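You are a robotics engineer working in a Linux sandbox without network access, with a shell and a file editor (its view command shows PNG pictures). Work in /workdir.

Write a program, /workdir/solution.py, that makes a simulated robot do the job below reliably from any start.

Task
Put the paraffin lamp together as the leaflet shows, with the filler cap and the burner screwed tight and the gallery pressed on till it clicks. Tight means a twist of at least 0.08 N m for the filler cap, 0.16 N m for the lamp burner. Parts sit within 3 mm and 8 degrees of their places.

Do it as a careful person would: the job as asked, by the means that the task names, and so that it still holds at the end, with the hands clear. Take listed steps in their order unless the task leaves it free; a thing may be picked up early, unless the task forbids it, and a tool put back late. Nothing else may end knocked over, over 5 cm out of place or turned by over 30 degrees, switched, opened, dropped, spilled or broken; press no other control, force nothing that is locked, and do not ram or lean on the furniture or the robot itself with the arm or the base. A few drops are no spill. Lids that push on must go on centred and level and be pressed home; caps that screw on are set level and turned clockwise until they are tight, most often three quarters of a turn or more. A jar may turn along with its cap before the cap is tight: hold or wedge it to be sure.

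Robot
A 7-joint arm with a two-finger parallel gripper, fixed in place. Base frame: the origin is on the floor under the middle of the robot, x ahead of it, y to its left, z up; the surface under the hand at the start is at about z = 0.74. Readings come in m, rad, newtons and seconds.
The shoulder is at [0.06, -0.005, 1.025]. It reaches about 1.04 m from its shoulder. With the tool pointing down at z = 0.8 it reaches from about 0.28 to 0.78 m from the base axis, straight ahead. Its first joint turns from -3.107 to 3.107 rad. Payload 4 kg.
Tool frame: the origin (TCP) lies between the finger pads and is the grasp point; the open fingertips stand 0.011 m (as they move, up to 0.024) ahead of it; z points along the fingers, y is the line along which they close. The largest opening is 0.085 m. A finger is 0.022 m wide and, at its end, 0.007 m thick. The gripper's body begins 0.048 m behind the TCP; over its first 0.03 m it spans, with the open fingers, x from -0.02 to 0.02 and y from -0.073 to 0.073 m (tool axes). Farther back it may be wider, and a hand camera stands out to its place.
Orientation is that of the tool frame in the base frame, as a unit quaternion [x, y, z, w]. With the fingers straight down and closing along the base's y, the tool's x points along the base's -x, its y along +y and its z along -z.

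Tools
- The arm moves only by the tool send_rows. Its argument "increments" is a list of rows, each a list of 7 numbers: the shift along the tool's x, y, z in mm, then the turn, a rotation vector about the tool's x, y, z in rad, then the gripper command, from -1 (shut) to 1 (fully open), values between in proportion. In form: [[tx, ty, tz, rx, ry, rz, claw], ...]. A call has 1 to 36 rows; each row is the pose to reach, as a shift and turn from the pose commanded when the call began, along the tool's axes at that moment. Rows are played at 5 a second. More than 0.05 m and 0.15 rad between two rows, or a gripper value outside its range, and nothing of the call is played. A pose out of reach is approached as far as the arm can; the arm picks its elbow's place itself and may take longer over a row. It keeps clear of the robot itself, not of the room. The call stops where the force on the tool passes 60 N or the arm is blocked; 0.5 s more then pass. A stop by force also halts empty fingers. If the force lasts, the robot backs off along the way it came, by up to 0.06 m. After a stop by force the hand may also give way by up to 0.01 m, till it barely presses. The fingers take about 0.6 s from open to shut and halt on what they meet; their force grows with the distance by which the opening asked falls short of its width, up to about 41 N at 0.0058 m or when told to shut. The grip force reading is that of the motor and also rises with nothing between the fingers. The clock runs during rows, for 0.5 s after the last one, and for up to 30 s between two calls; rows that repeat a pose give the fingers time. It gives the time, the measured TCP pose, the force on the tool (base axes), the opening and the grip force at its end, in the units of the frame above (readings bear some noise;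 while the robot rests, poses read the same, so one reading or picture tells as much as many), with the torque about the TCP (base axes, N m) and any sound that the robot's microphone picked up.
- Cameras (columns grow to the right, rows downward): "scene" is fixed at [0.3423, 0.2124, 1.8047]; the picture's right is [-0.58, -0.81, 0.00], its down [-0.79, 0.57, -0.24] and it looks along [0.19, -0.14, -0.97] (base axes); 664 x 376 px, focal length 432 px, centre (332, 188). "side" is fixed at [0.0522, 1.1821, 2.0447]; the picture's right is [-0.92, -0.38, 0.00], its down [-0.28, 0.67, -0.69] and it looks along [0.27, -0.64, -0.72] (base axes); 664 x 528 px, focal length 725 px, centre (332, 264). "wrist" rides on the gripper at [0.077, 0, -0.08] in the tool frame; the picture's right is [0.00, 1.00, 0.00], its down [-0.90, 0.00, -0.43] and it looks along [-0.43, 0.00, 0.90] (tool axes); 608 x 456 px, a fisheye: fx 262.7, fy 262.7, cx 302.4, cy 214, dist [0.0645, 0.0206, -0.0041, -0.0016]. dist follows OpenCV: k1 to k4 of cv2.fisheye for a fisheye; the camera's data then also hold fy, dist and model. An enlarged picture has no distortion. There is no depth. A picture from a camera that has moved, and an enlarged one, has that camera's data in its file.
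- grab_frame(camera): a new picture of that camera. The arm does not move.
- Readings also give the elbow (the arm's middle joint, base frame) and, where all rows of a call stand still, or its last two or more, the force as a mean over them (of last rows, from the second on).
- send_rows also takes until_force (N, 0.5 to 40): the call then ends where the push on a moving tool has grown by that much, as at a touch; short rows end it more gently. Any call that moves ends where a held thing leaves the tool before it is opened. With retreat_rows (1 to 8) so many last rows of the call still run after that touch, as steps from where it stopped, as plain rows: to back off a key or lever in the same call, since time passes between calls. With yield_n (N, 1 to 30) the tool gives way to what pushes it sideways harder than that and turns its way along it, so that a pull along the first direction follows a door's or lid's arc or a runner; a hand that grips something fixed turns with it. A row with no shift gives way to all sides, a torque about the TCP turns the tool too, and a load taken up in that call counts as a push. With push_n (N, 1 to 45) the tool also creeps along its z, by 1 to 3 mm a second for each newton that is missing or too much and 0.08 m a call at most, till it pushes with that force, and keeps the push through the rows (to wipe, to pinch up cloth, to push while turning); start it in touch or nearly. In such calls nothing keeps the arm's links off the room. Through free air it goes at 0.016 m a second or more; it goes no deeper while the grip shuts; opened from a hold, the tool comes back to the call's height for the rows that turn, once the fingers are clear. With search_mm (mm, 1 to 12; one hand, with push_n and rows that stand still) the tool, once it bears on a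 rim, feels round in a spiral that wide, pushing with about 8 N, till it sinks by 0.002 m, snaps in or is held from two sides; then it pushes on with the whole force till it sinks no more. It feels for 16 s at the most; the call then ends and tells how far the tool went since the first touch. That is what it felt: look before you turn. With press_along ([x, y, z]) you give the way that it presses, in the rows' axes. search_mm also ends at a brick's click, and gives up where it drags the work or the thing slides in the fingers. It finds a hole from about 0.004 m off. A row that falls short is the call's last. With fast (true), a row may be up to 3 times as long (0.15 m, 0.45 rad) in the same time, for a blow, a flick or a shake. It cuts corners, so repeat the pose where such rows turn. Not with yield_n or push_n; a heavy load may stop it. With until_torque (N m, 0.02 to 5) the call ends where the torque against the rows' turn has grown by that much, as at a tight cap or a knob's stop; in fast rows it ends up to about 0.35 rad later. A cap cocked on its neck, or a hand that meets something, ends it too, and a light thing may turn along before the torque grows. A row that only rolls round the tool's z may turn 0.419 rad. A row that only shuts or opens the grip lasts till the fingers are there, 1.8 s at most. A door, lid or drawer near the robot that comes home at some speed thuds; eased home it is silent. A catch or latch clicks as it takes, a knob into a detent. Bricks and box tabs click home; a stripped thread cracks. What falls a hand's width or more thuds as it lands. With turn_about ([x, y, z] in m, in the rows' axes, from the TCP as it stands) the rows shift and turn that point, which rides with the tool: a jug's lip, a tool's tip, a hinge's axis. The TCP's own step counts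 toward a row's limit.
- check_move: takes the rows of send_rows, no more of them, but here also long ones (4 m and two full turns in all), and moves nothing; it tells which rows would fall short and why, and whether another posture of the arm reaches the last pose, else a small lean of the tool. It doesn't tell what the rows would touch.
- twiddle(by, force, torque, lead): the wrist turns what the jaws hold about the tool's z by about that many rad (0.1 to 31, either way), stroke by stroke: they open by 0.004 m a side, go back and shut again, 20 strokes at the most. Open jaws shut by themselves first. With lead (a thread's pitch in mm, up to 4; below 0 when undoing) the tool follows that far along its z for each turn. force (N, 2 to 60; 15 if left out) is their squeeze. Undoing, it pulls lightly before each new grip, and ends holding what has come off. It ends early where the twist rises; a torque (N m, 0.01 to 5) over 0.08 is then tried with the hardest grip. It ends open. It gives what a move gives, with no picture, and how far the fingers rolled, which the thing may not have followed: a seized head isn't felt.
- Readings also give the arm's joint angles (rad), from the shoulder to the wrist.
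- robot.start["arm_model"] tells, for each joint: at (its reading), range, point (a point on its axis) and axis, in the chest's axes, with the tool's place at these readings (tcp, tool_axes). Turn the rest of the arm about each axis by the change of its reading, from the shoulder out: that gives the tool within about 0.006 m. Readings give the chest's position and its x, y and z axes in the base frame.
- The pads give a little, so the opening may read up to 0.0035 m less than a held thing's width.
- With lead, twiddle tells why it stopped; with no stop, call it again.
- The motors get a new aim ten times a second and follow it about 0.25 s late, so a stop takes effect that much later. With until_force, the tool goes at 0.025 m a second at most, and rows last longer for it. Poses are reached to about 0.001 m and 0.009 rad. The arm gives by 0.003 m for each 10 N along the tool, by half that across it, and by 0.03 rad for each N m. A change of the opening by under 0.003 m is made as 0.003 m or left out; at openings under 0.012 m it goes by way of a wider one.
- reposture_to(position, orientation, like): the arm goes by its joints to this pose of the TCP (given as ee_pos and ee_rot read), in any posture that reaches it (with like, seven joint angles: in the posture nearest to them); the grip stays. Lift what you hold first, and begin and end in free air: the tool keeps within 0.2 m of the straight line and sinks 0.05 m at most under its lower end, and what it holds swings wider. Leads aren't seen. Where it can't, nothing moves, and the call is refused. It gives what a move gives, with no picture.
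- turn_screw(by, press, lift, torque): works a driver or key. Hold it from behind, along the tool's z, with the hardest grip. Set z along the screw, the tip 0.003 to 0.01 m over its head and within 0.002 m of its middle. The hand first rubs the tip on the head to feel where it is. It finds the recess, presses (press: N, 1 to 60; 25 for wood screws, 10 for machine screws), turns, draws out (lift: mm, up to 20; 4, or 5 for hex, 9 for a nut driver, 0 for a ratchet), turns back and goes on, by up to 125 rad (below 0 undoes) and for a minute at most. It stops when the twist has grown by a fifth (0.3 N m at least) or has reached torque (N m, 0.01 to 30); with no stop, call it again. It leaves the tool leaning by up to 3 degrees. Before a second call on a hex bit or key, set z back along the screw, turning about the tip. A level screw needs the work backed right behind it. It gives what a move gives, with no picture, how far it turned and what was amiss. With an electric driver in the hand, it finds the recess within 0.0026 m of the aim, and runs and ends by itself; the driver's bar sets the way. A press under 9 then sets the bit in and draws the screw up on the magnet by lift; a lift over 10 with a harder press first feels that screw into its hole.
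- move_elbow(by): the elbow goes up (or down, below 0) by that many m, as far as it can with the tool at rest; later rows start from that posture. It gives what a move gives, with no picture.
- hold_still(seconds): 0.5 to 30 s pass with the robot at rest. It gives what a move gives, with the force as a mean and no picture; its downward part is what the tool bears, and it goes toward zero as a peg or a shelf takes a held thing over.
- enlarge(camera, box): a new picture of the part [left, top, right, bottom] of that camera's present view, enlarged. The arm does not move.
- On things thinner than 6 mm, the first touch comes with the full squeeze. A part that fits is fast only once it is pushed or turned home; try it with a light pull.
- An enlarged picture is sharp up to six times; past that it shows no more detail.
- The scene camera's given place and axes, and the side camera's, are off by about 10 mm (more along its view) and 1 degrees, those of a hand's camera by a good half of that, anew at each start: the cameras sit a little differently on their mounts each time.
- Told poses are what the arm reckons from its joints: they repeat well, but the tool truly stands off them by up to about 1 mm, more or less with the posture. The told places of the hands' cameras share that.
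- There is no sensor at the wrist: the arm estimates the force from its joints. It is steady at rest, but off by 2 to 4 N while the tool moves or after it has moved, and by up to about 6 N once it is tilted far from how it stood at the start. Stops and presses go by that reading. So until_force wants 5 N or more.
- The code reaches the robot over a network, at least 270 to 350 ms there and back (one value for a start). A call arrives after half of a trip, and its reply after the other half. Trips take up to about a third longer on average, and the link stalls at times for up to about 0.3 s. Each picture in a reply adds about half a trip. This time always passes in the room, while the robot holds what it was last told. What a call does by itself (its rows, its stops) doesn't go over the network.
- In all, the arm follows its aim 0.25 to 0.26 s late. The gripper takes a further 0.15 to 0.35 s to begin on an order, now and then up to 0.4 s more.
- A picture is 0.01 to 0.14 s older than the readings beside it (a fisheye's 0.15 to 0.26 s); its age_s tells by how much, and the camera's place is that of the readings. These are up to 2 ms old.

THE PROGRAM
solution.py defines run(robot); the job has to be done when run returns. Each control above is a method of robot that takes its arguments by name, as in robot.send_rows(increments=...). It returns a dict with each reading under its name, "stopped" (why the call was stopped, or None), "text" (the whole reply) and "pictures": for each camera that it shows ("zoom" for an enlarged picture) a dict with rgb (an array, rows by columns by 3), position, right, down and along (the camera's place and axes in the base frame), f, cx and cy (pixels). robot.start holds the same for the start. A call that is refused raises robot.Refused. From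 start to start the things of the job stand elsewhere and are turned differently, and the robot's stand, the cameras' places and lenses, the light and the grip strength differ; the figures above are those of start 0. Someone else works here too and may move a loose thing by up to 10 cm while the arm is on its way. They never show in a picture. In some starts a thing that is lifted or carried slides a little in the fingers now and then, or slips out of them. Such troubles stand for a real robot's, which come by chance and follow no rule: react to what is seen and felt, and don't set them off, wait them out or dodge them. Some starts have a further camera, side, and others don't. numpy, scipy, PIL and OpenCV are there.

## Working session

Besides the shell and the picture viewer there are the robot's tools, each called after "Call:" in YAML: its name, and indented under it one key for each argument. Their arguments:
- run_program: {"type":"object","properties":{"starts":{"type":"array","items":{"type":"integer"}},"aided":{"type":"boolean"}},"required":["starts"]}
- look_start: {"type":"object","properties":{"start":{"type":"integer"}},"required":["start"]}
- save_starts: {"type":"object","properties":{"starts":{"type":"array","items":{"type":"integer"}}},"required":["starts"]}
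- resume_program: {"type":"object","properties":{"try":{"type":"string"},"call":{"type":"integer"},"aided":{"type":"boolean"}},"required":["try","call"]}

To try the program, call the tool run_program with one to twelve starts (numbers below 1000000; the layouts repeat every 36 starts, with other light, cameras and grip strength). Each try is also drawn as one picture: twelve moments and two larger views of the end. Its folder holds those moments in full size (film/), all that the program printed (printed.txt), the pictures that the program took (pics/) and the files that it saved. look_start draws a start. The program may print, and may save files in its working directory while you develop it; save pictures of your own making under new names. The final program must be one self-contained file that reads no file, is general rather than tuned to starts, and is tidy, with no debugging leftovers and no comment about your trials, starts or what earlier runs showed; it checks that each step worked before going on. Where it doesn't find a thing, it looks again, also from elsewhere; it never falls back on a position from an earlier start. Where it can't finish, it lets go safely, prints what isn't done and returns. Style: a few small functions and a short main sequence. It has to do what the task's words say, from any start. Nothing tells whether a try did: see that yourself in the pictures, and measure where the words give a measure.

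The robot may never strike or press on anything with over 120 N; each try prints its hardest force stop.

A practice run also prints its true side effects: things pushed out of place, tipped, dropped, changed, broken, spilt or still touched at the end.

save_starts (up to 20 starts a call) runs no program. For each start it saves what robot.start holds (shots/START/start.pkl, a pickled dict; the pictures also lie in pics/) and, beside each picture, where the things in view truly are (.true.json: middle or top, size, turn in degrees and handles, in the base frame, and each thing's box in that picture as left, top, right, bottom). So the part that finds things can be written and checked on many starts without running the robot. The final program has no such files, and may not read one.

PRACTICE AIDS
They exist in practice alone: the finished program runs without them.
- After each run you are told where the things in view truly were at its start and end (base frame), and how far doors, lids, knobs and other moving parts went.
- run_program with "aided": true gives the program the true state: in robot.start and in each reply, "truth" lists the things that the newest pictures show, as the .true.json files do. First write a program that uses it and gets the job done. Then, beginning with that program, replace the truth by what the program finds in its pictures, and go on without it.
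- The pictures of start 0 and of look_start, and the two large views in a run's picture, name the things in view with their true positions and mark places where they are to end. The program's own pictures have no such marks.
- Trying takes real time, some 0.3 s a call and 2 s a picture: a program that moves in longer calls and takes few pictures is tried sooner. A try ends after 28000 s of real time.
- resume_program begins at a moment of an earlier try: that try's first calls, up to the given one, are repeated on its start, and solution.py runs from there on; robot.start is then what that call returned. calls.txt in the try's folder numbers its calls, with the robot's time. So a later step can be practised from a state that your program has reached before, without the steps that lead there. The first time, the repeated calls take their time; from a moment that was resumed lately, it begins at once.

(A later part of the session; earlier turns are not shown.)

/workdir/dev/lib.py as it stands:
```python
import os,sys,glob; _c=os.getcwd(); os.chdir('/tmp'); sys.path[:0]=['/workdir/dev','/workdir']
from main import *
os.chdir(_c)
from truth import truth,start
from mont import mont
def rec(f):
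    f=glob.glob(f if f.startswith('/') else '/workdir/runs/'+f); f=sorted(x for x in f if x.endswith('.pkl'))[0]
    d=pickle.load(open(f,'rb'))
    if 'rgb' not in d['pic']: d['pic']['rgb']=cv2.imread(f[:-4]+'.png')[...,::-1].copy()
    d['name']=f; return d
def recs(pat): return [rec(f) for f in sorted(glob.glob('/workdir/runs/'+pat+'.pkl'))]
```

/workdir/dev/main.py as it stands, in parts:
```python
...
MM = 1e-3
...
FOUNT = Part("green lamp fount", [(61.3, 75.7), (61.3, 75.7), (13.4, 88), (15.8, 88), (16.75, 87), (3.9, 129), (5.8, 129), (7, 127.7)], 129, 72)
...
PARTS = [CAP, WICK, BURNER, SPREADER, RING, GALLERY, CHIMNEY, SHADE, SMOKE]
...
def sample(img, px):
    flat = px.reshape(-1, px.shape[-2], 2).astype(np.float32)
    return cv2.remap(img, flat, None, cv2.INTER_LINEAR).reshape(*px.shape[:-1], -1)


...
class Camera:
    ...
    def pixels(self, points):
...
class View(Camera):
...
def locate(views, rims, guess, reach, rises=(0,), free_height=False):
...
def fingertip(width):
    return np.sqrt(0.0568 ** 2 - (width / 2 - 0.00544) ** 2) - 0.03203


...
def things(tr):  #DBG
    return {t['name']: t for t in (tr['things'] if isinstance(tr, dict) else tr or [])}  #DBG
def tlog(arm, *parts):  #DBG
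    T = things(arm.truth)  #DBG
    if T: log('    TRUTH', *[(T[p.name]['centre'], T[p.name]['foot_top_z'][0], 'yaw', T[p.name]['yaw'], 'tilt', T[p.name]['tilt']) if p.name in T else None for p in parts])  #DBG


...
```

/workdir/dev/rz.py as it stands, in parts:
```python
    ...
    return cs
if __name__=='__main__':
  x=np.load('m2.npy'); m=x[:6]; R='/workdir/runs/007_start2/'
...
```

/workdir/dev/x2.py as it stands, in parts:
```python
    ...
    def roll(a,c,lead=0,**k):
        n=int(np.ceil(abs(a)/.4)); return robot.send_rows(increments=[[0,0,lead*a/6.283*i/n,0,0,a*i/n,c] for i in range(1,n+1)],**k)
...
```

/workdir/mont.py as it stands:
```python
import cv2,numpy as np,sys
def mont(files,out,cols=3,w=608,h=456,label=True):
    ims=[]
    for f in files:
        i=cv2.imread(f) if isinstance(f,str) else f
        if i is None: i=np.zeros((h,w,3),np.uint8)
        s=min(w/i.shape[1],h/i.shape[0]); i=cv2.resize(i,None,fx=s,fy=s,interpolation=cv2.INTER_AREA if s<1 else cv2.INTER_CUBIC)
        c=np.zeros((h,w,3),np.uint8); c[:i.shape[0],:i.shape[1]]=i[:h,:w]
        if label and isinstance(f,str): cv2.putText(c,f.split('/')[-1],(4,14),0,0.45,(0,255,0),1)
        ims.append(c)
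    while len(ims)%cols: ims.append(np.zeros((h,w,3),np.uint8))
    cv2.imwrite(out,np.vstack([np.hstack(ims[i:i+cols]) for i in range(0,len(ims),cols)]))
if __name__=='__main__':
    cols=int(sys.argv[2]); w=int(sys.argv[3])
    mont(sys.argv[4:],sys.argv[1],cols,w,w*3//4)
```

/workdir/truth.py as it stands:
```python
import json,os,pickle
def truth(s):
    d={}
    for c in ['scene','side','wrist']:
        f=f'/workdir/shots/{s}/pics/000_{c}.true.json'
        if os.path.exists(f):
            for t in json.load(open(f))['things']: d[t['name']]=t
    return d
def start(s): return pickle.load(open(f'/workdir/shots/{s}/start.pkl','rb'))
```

```bash
cd /workdir; grep  'trim\|held\|SEAT\|PRESS\|HEARD\|spot glass\|==' runs/015_start17/log.txt | cut -c1-200
```

```text
trim [   0.67    1.22    3.56   -3.1    -2.83   11.11  610.29 -160.96  740.07] res [0.37 0.31 0.52]
  spot glass chimney [ 829.2  -313.6   743.07] 2.7 2.6
== filler cap 95.5
  held held 3dof [-0.9   0.04  1.22] 3.6 4dof [-0.94  0.06  1.27] pitch deg 0.2 3.6 y -0.48
  SEAT filler cap [ 0.    0.08 -0.23] True False
  held seated 3dof [-0.77  0.02  0.99] 3.0 4dof [-0.81  0.03  1.04] pitch deg 0.1 3.0 y -0.45
== wick sleeve 270.8
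  held held 3dof [-0.02 -0.01  0.01] 3.3 4dof [-0.07  0.01  0.08] pitch deg 0.3 3.3 y -0.54
  SEAT wick sleeve [-0.42  0.83 -0.36] True False
  held seated 3dof [ 0.07 -0.   -0.1 ] 3.3 4dof [ 0.08 -0.   -0.08] pitch deg 0.0 3.3 y -0.54
== lamp burner 319.8
  held held 3dof [-0.5   0.52 -0.08] 2.5 4dof [-0.16  0.47 -0.58] pitch deg -0.4 2.5 y -0.32
  SEAT lamp burner [ 0.67  0.31 -0.5 ] True False
  held seated 3dof [-0.02 -0.2  -0.62] 2.6 4dof [-0.01 -0.3  -0.69] pitch deg -1.0 2.8 y -0.62
== flame spreader 479.9
  held held 3dof [-0.73  0.01  0.79] 3.6 4dof [ 0.03  0.02 -0.12] pitch deg -1.0 3.7 y -0.48
  SEAT flame spreader [0.04 0.03 0.06] True True
  held seated 3dof [-0.33  0.    0.28] 3.6 4dof [-0.25 -0.01  0.19] pitch deg -0.1 3.7 y -0.48
== shade ring 523.1
  held held 3dof [-0.21  0.06  0.74] 3.9 4dof [-0.16  0.07  0.62] pitch deg -0.2 4.0 y -0.42
  SEAT shade ring [ 0.24 -0.19  0.5 ] True True
  held seated 3dof [-0.23  0.02  0.98] 3.1 4dof [-0.19  0.02  0.85] pitch deg -0.4 3.1 y -0.4
== chimney gallery 576.0
  held held 3dof [-0.12 -0.08  0.23] 3.8 4dof [-0.07 -0.08  0.13] pitch deg -0.0 3.8 y -0.51
  SEAT chimney gallery [ 0.63  0.41 -0.65] True False
  held seated 3dof [-0.03  0.04  0.01] 4.0 4dof [-0.1   0.04  0.11] pitch deg 0.1 4.1 y -0.47
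  PRESS 12 [ 0.91 -0.21 -1.87] [-2.3, 0.5, 13.0] 0.0451
  PRESS 18 [ 1.41 -0.11 -1.67] [-2.1, 1.5, 16.8] 0.0424
  HEARD heard: snap
  PRESS 24 [ 1.31  0.09 -2.57] [-5.8, 2.7, 23.6] 0.0424
   move [ 609.39 -161.99  923.57] [-0.28  0.01] err [ -0.99  -0.31 -15.67] rot [-3.79  8.17 -7.95] F [0.8, -0.8, -0.4] q [-0.24  0.73  0.09  1.24 -0.06  1.18  0.04] w 0.0439 stopped in row 1: the held
== glass chimney 645.5
  spot glass chimney [ 823.6  -309.4   743.07] 2.8 2.6
  spot glass chimney [ 823.6  -308.    743.07] 2.8 2.8
  spot glass chimney [ 829.2  -313.6   743.07] 2.8 2.7
```

View /workdir/runs/015_start3/film.png

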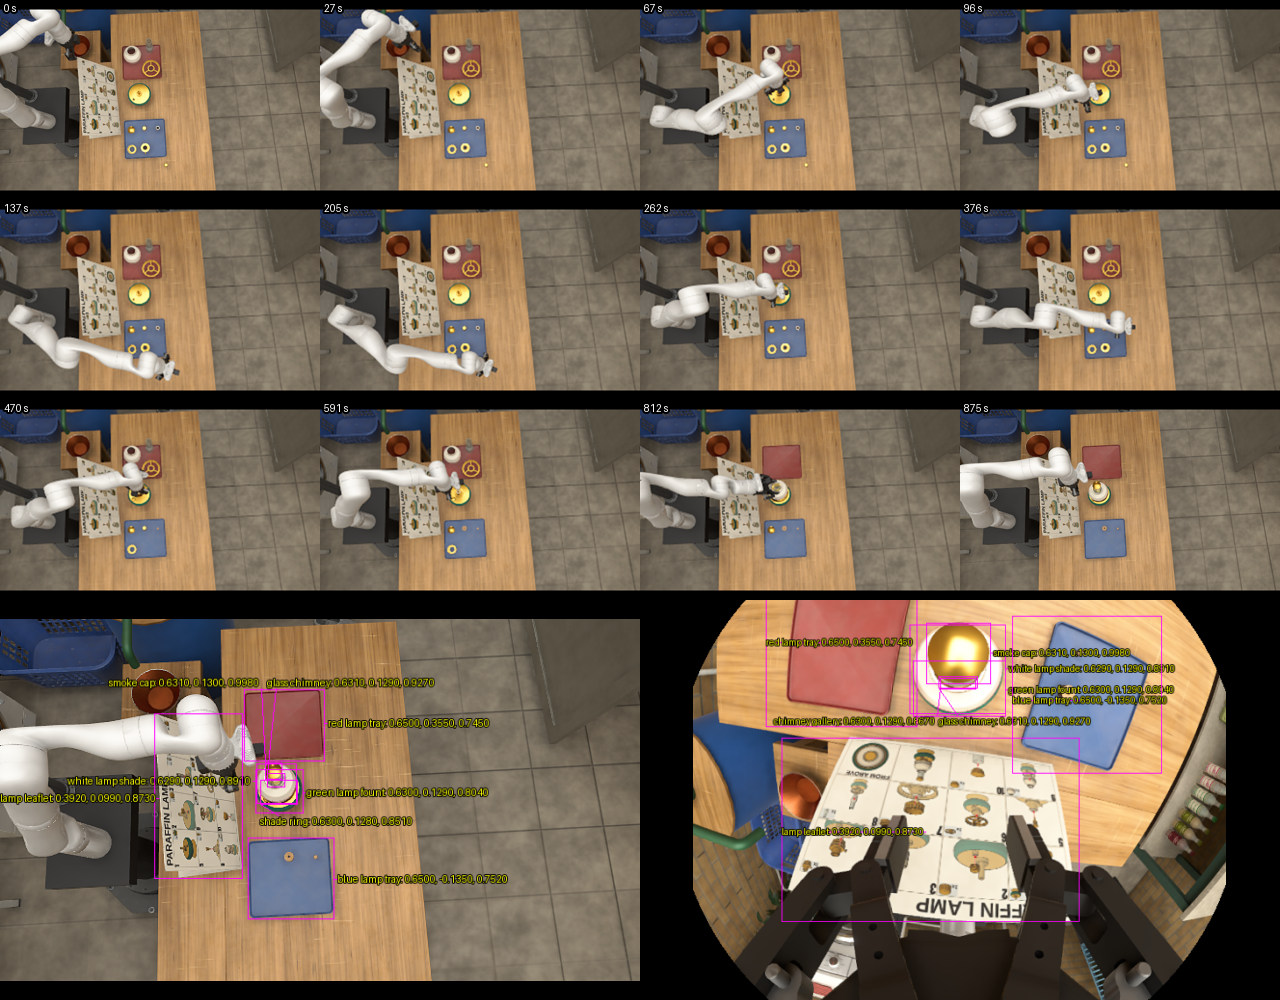

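```bash
cd /workdir/dev; cat > shp.py <<'E'
from lib import *
PROF = {
 'fount': [(0,0),(71,0),(71,55),(67,66),(61.3,73.5),(61.3,75.7),(16.75,76),(16.75,87),(15.8,88),(13.4,88),(13.4,76),(7,76),(7,127.7),(5.8,129),(3.9,129),(3.9,90),(0,90)],
 'cap': [(0,0),(11.7,0),(11.7,10),(12,10),(12,11.5),(10,13.3),(6,14.6),(0,15)],
 'wick': [(7.6,0),(11.4,0),(11.4,30),(11.2,30),(11.2,53.8),(10.1,55),(7.6,55)],
 'burner': [(17,0),(21,0),(21,15),(26,17),(26,29),(15,30),(15,49),(14.3,50),(11.7,50),(11.7,12),(17,12)],
 'spreader': [(0,0),(2.5,0),(2.5,18.5),(7,18.5),(7,35),(9.9,35),(9.9,36.8),(0,36.8)],
 'ring': [(15.5,0),(56.7,0),(56.7,11),(54.4,11),(53,9.5),(53,3.7),(46.5,3.7),(46.5,0),(21.8,0),(21.8,11),(15.5,11)],
 'gallery': [(15.5,0),(25.9,0),(25.9,20),(23.8,20),(22.1,18.2),(22.1,5),(15.5,5)],
 'chimney': [(19,0),(21,0),(21,22),(25.3,38),(25.3,47),(18,68),(18,130),(15.8,130),(15.8,68),(23,47),(23,38),(19,22)],
 'shade': [(49,0),(52,0),(56.5,28),(50,50),(28.8,75),(28.8,85.5),(25.6,85.5),(25.6,74),(47,49),(53.5,28)],
 'smoke': [(0,0),(14,0),(14,10),(20,10),(20,21),(21.9,21),(21.9,22.8),(17,26.5),(9,29),(0,30)],
}
KEY = dict(zip(PROF,[FOUNT]+PARTS))
def outline(profile, eye, jaws=None, spacing=1.2, ids=False):
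    P = np.array(profile, float); eye = eye / MM
    d = np.roll(P, -1, 0) - P; L = np.linalg.norm(d, axis=1); N = d[:, ::-1] * [1, -1] / L[:, None]
    D, H, A = np.hypot(*eye[:2]), eye[2], np.arctan2(eye[1], eye[0])
    out = []; I=[]
    for i,((r, z), step, n0, n1) in enumerate(zip(P, d, np.roll(N, 1, 0), N)):
        a = np.arange(0, 2 * np.pi, spacing / max(r, 0.01))
        f0, f1 = (n[0] * (D * np.cos(a) - r) + n[1] * (H - z) for n in (n0, n1))
        a = a[((f0 > 0) != (f1 > 0)) | ((f0 > 0) & (n0 @ n1 < 0.8))] if r else a[:0]
        out += [[(r, z, t), (r, z, t + 0.01)] for t in a]; I+=[i]*len(a)
        c = (r - n1[1] * (H - z) / n1[0]) / D if n1[0] > 0.01 else 2
        if abs(c) < 1:
            k = int(np.hypot(*step) / spacing) + 1
            new=[[(*((r, z) + t * step), s * np.arccos(c)) for t in (u, u + 0.01)] for u in (np.arange(k) + 0.5) / k for s in (-1, 1)]
            out += new; I+=[100+i]*len(new)
    r, z, a = np.moveaxis(np.array(out), -1, 0)
    pts = np.stack([r * np.cos(a + A), r * np.sin(a + A), z], -1)
    solid = np.zeros((1400, 800), np.uint8)
    cv2.fillPoly(solid, [np.int32(P * [10, 5] + [0, 10])], 1)
    cv2.fillPoly(solid, [np.int32(P * [0, 0])], 0)
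    solid = cv2.erode(solid, np.ones((3, 5)))
    ray = eye - pts[:, 0]; ray /= np.linalg.norm(ray, axis=1)[:, None]
    q = pts[:, :1] + ray[:, None] * np.arange(0.5, 120, 0.5)[:, None]
    hid = cv2.remap(solid, (np.hypot(q[..., 0], q[..., 1]) * 10).astype('f4'), (q[..., 2] * 5 + 10).astype('f4'), cv2.INTER_NEAREST).any(1)
    if jaws is not None: hid |= jaws(q * MM).any(1)
    return (pts[~hid] * MM, np.array(I)[~hid]) if ids else pts[~hid] * MM
def sup(view, pts, each=False):
    px = view.pixels(pts)
    a, b = np.moveaxis(px[..., 1, :] - px[..., 0, :], -1, 0)
    e = sample(view.edges, px[..., 0, :])
    s = (e[..., 0] * (b * b - a * a) - e[..., 1] * 2 * a * b) / (a * a + b * b + 1e-12)
    return s if each else s.mean(-1)
def view_of(d): return View(d['pic'], d['p'], d['R'], d['trim'])
def rot(x): return Rotation.from_rotvec([x[3]*20,x[4]*20,0]).as_matrix()
def edges_for(prof, v, x, w, ids=False):
    Q=rot(x)
    def jaws(q):
        t=(q@Q.T+x[:3]-v.p)@v.R
        return (abs(t[...,0])<.0115)&(abs(t[...,1])>w/2-.0003)&(abs(t[...,1])<w/2+.012)&(t[...,2]<fingertip(w)+.001)
    return outline(prof, Q.T@(v.eye-x[:3]), jaws, ids=ids)
def draw(v, pts, scale=1):
    im=cv2.resize(v.data['rgb'][...,::-1].copy(),None,fx=scale,fy=scale,interpolation=cv2.INTER_CUBIC)
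    for p in v.pixels(pts[:,0]): cv2.circle(im,tuple(np.int32((p+.5)*scale*16-8)),20,(255,0,255),-1,cv2.LINE_AA,4)
    return im
E
cat > s1.py <<'E'
from shp import *
import sys,json
def items(key,runs=('015_start3','015_start17')):
    part=KEY[key]; out=[]
    for run in runs:
        D=[d for d in recs(run+'/*'+part.name.replace(' ','_')+'*')]
        tag=lambda t:[d for d in D if d['name'].endswith(t+'.pkl')]
        if not tag('grip'): continue
        o,h,l,g,he,dn=tag('over')[-1],tag('hover')[-1],tag('last')[-1],tag('grip')[-1],tag('held')[0],tag('done')[0]
        T=things(o['truth'])[part.name]; V=[view_of(d) for d in (o,h,l)]
        foot,s=locate(V,part.rims,np.r_[T['centre'][:2],T['foot_top_z'][0]],.008,(0,),True)
        out.append(([o,h,l],np.r_[foot,0,0]))
        top=g['R'].T@(foot-g['p']); out.append(([he],np.r_[he['p']+he['R']@top,0,0]))
    return out
if __name__=='__main__':
  ims=[]
  for key in sys.argv[1:]:
    for ds,x in items(key)[:2]:
        for d in ds[::2] if len(ds)>1 else ds:
            v=view_of(d); pts=edges_for(PROF[key],v,x,d['w'])
            ims.append(draw(v,pts@rot(x).T+x[:3],1.5))
  mont(ims,'/workdir/v/a.png',3,620,620)
E
python3 s1.py cap wick burner
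```

```text
(no output)
```

View /workdir/v/a.png

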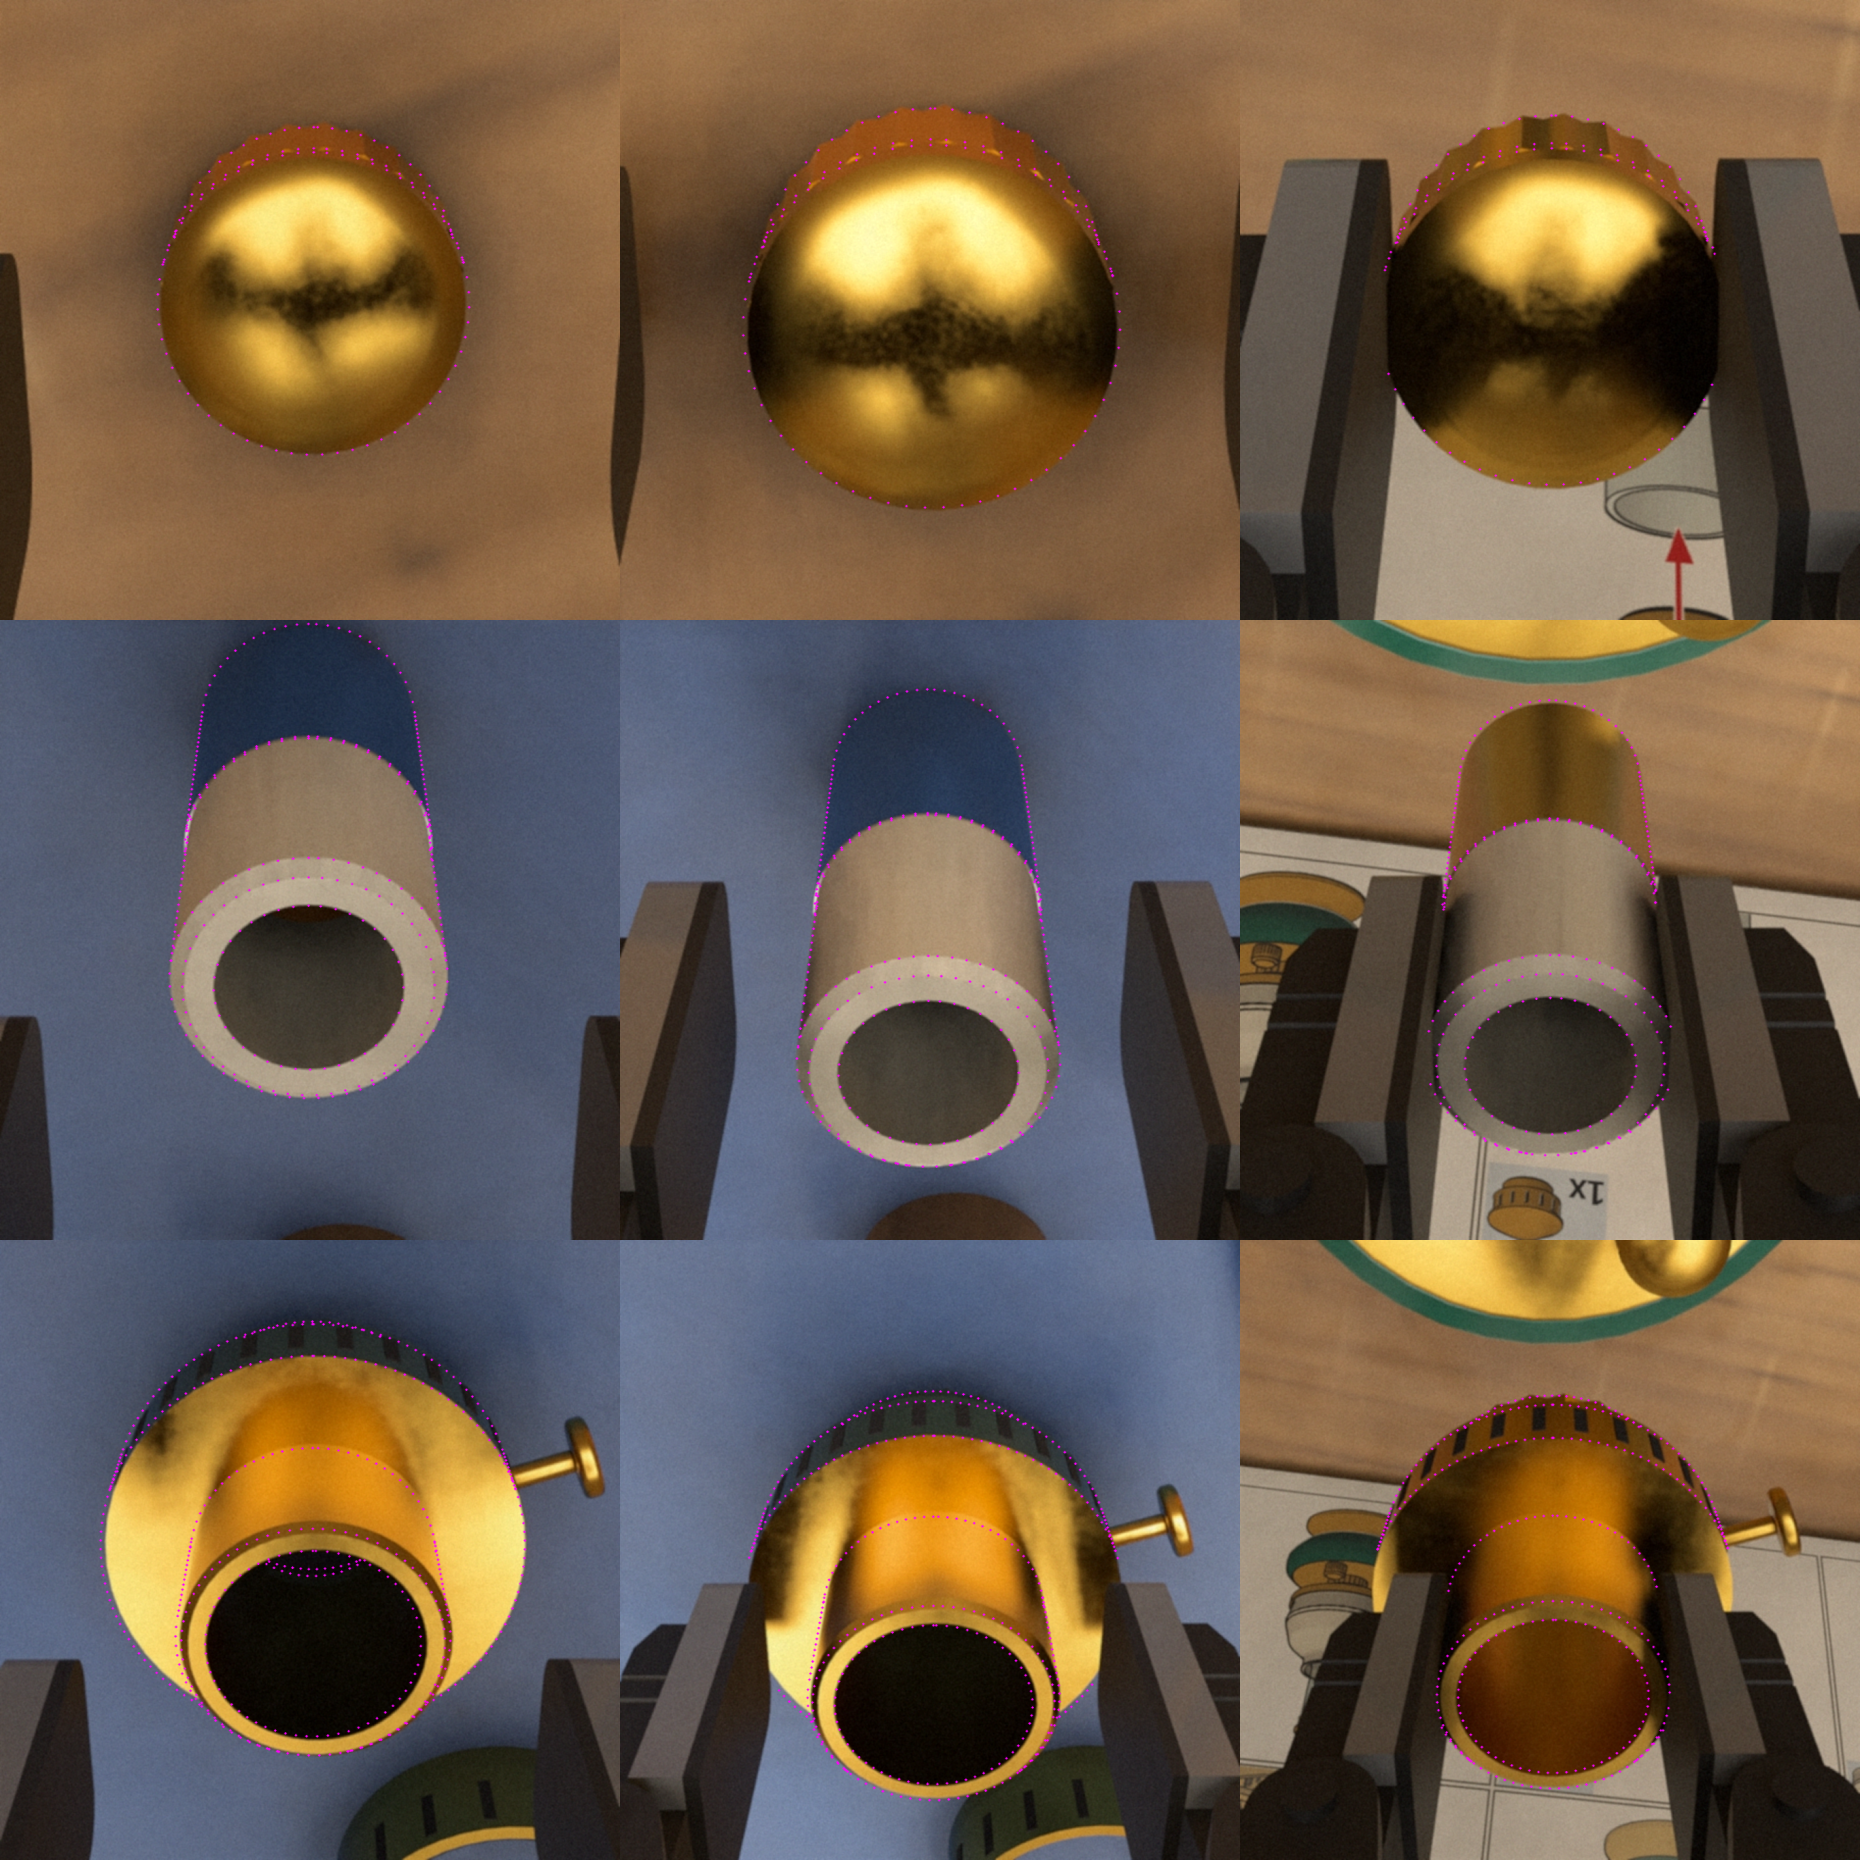

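```bash
cd /workdir/dev; python3 s1.py spreader ring gallery; cp ../v/a.png ../v/b.png; python3 s1.py chimney shade smoke
```

```text
(no output)
```

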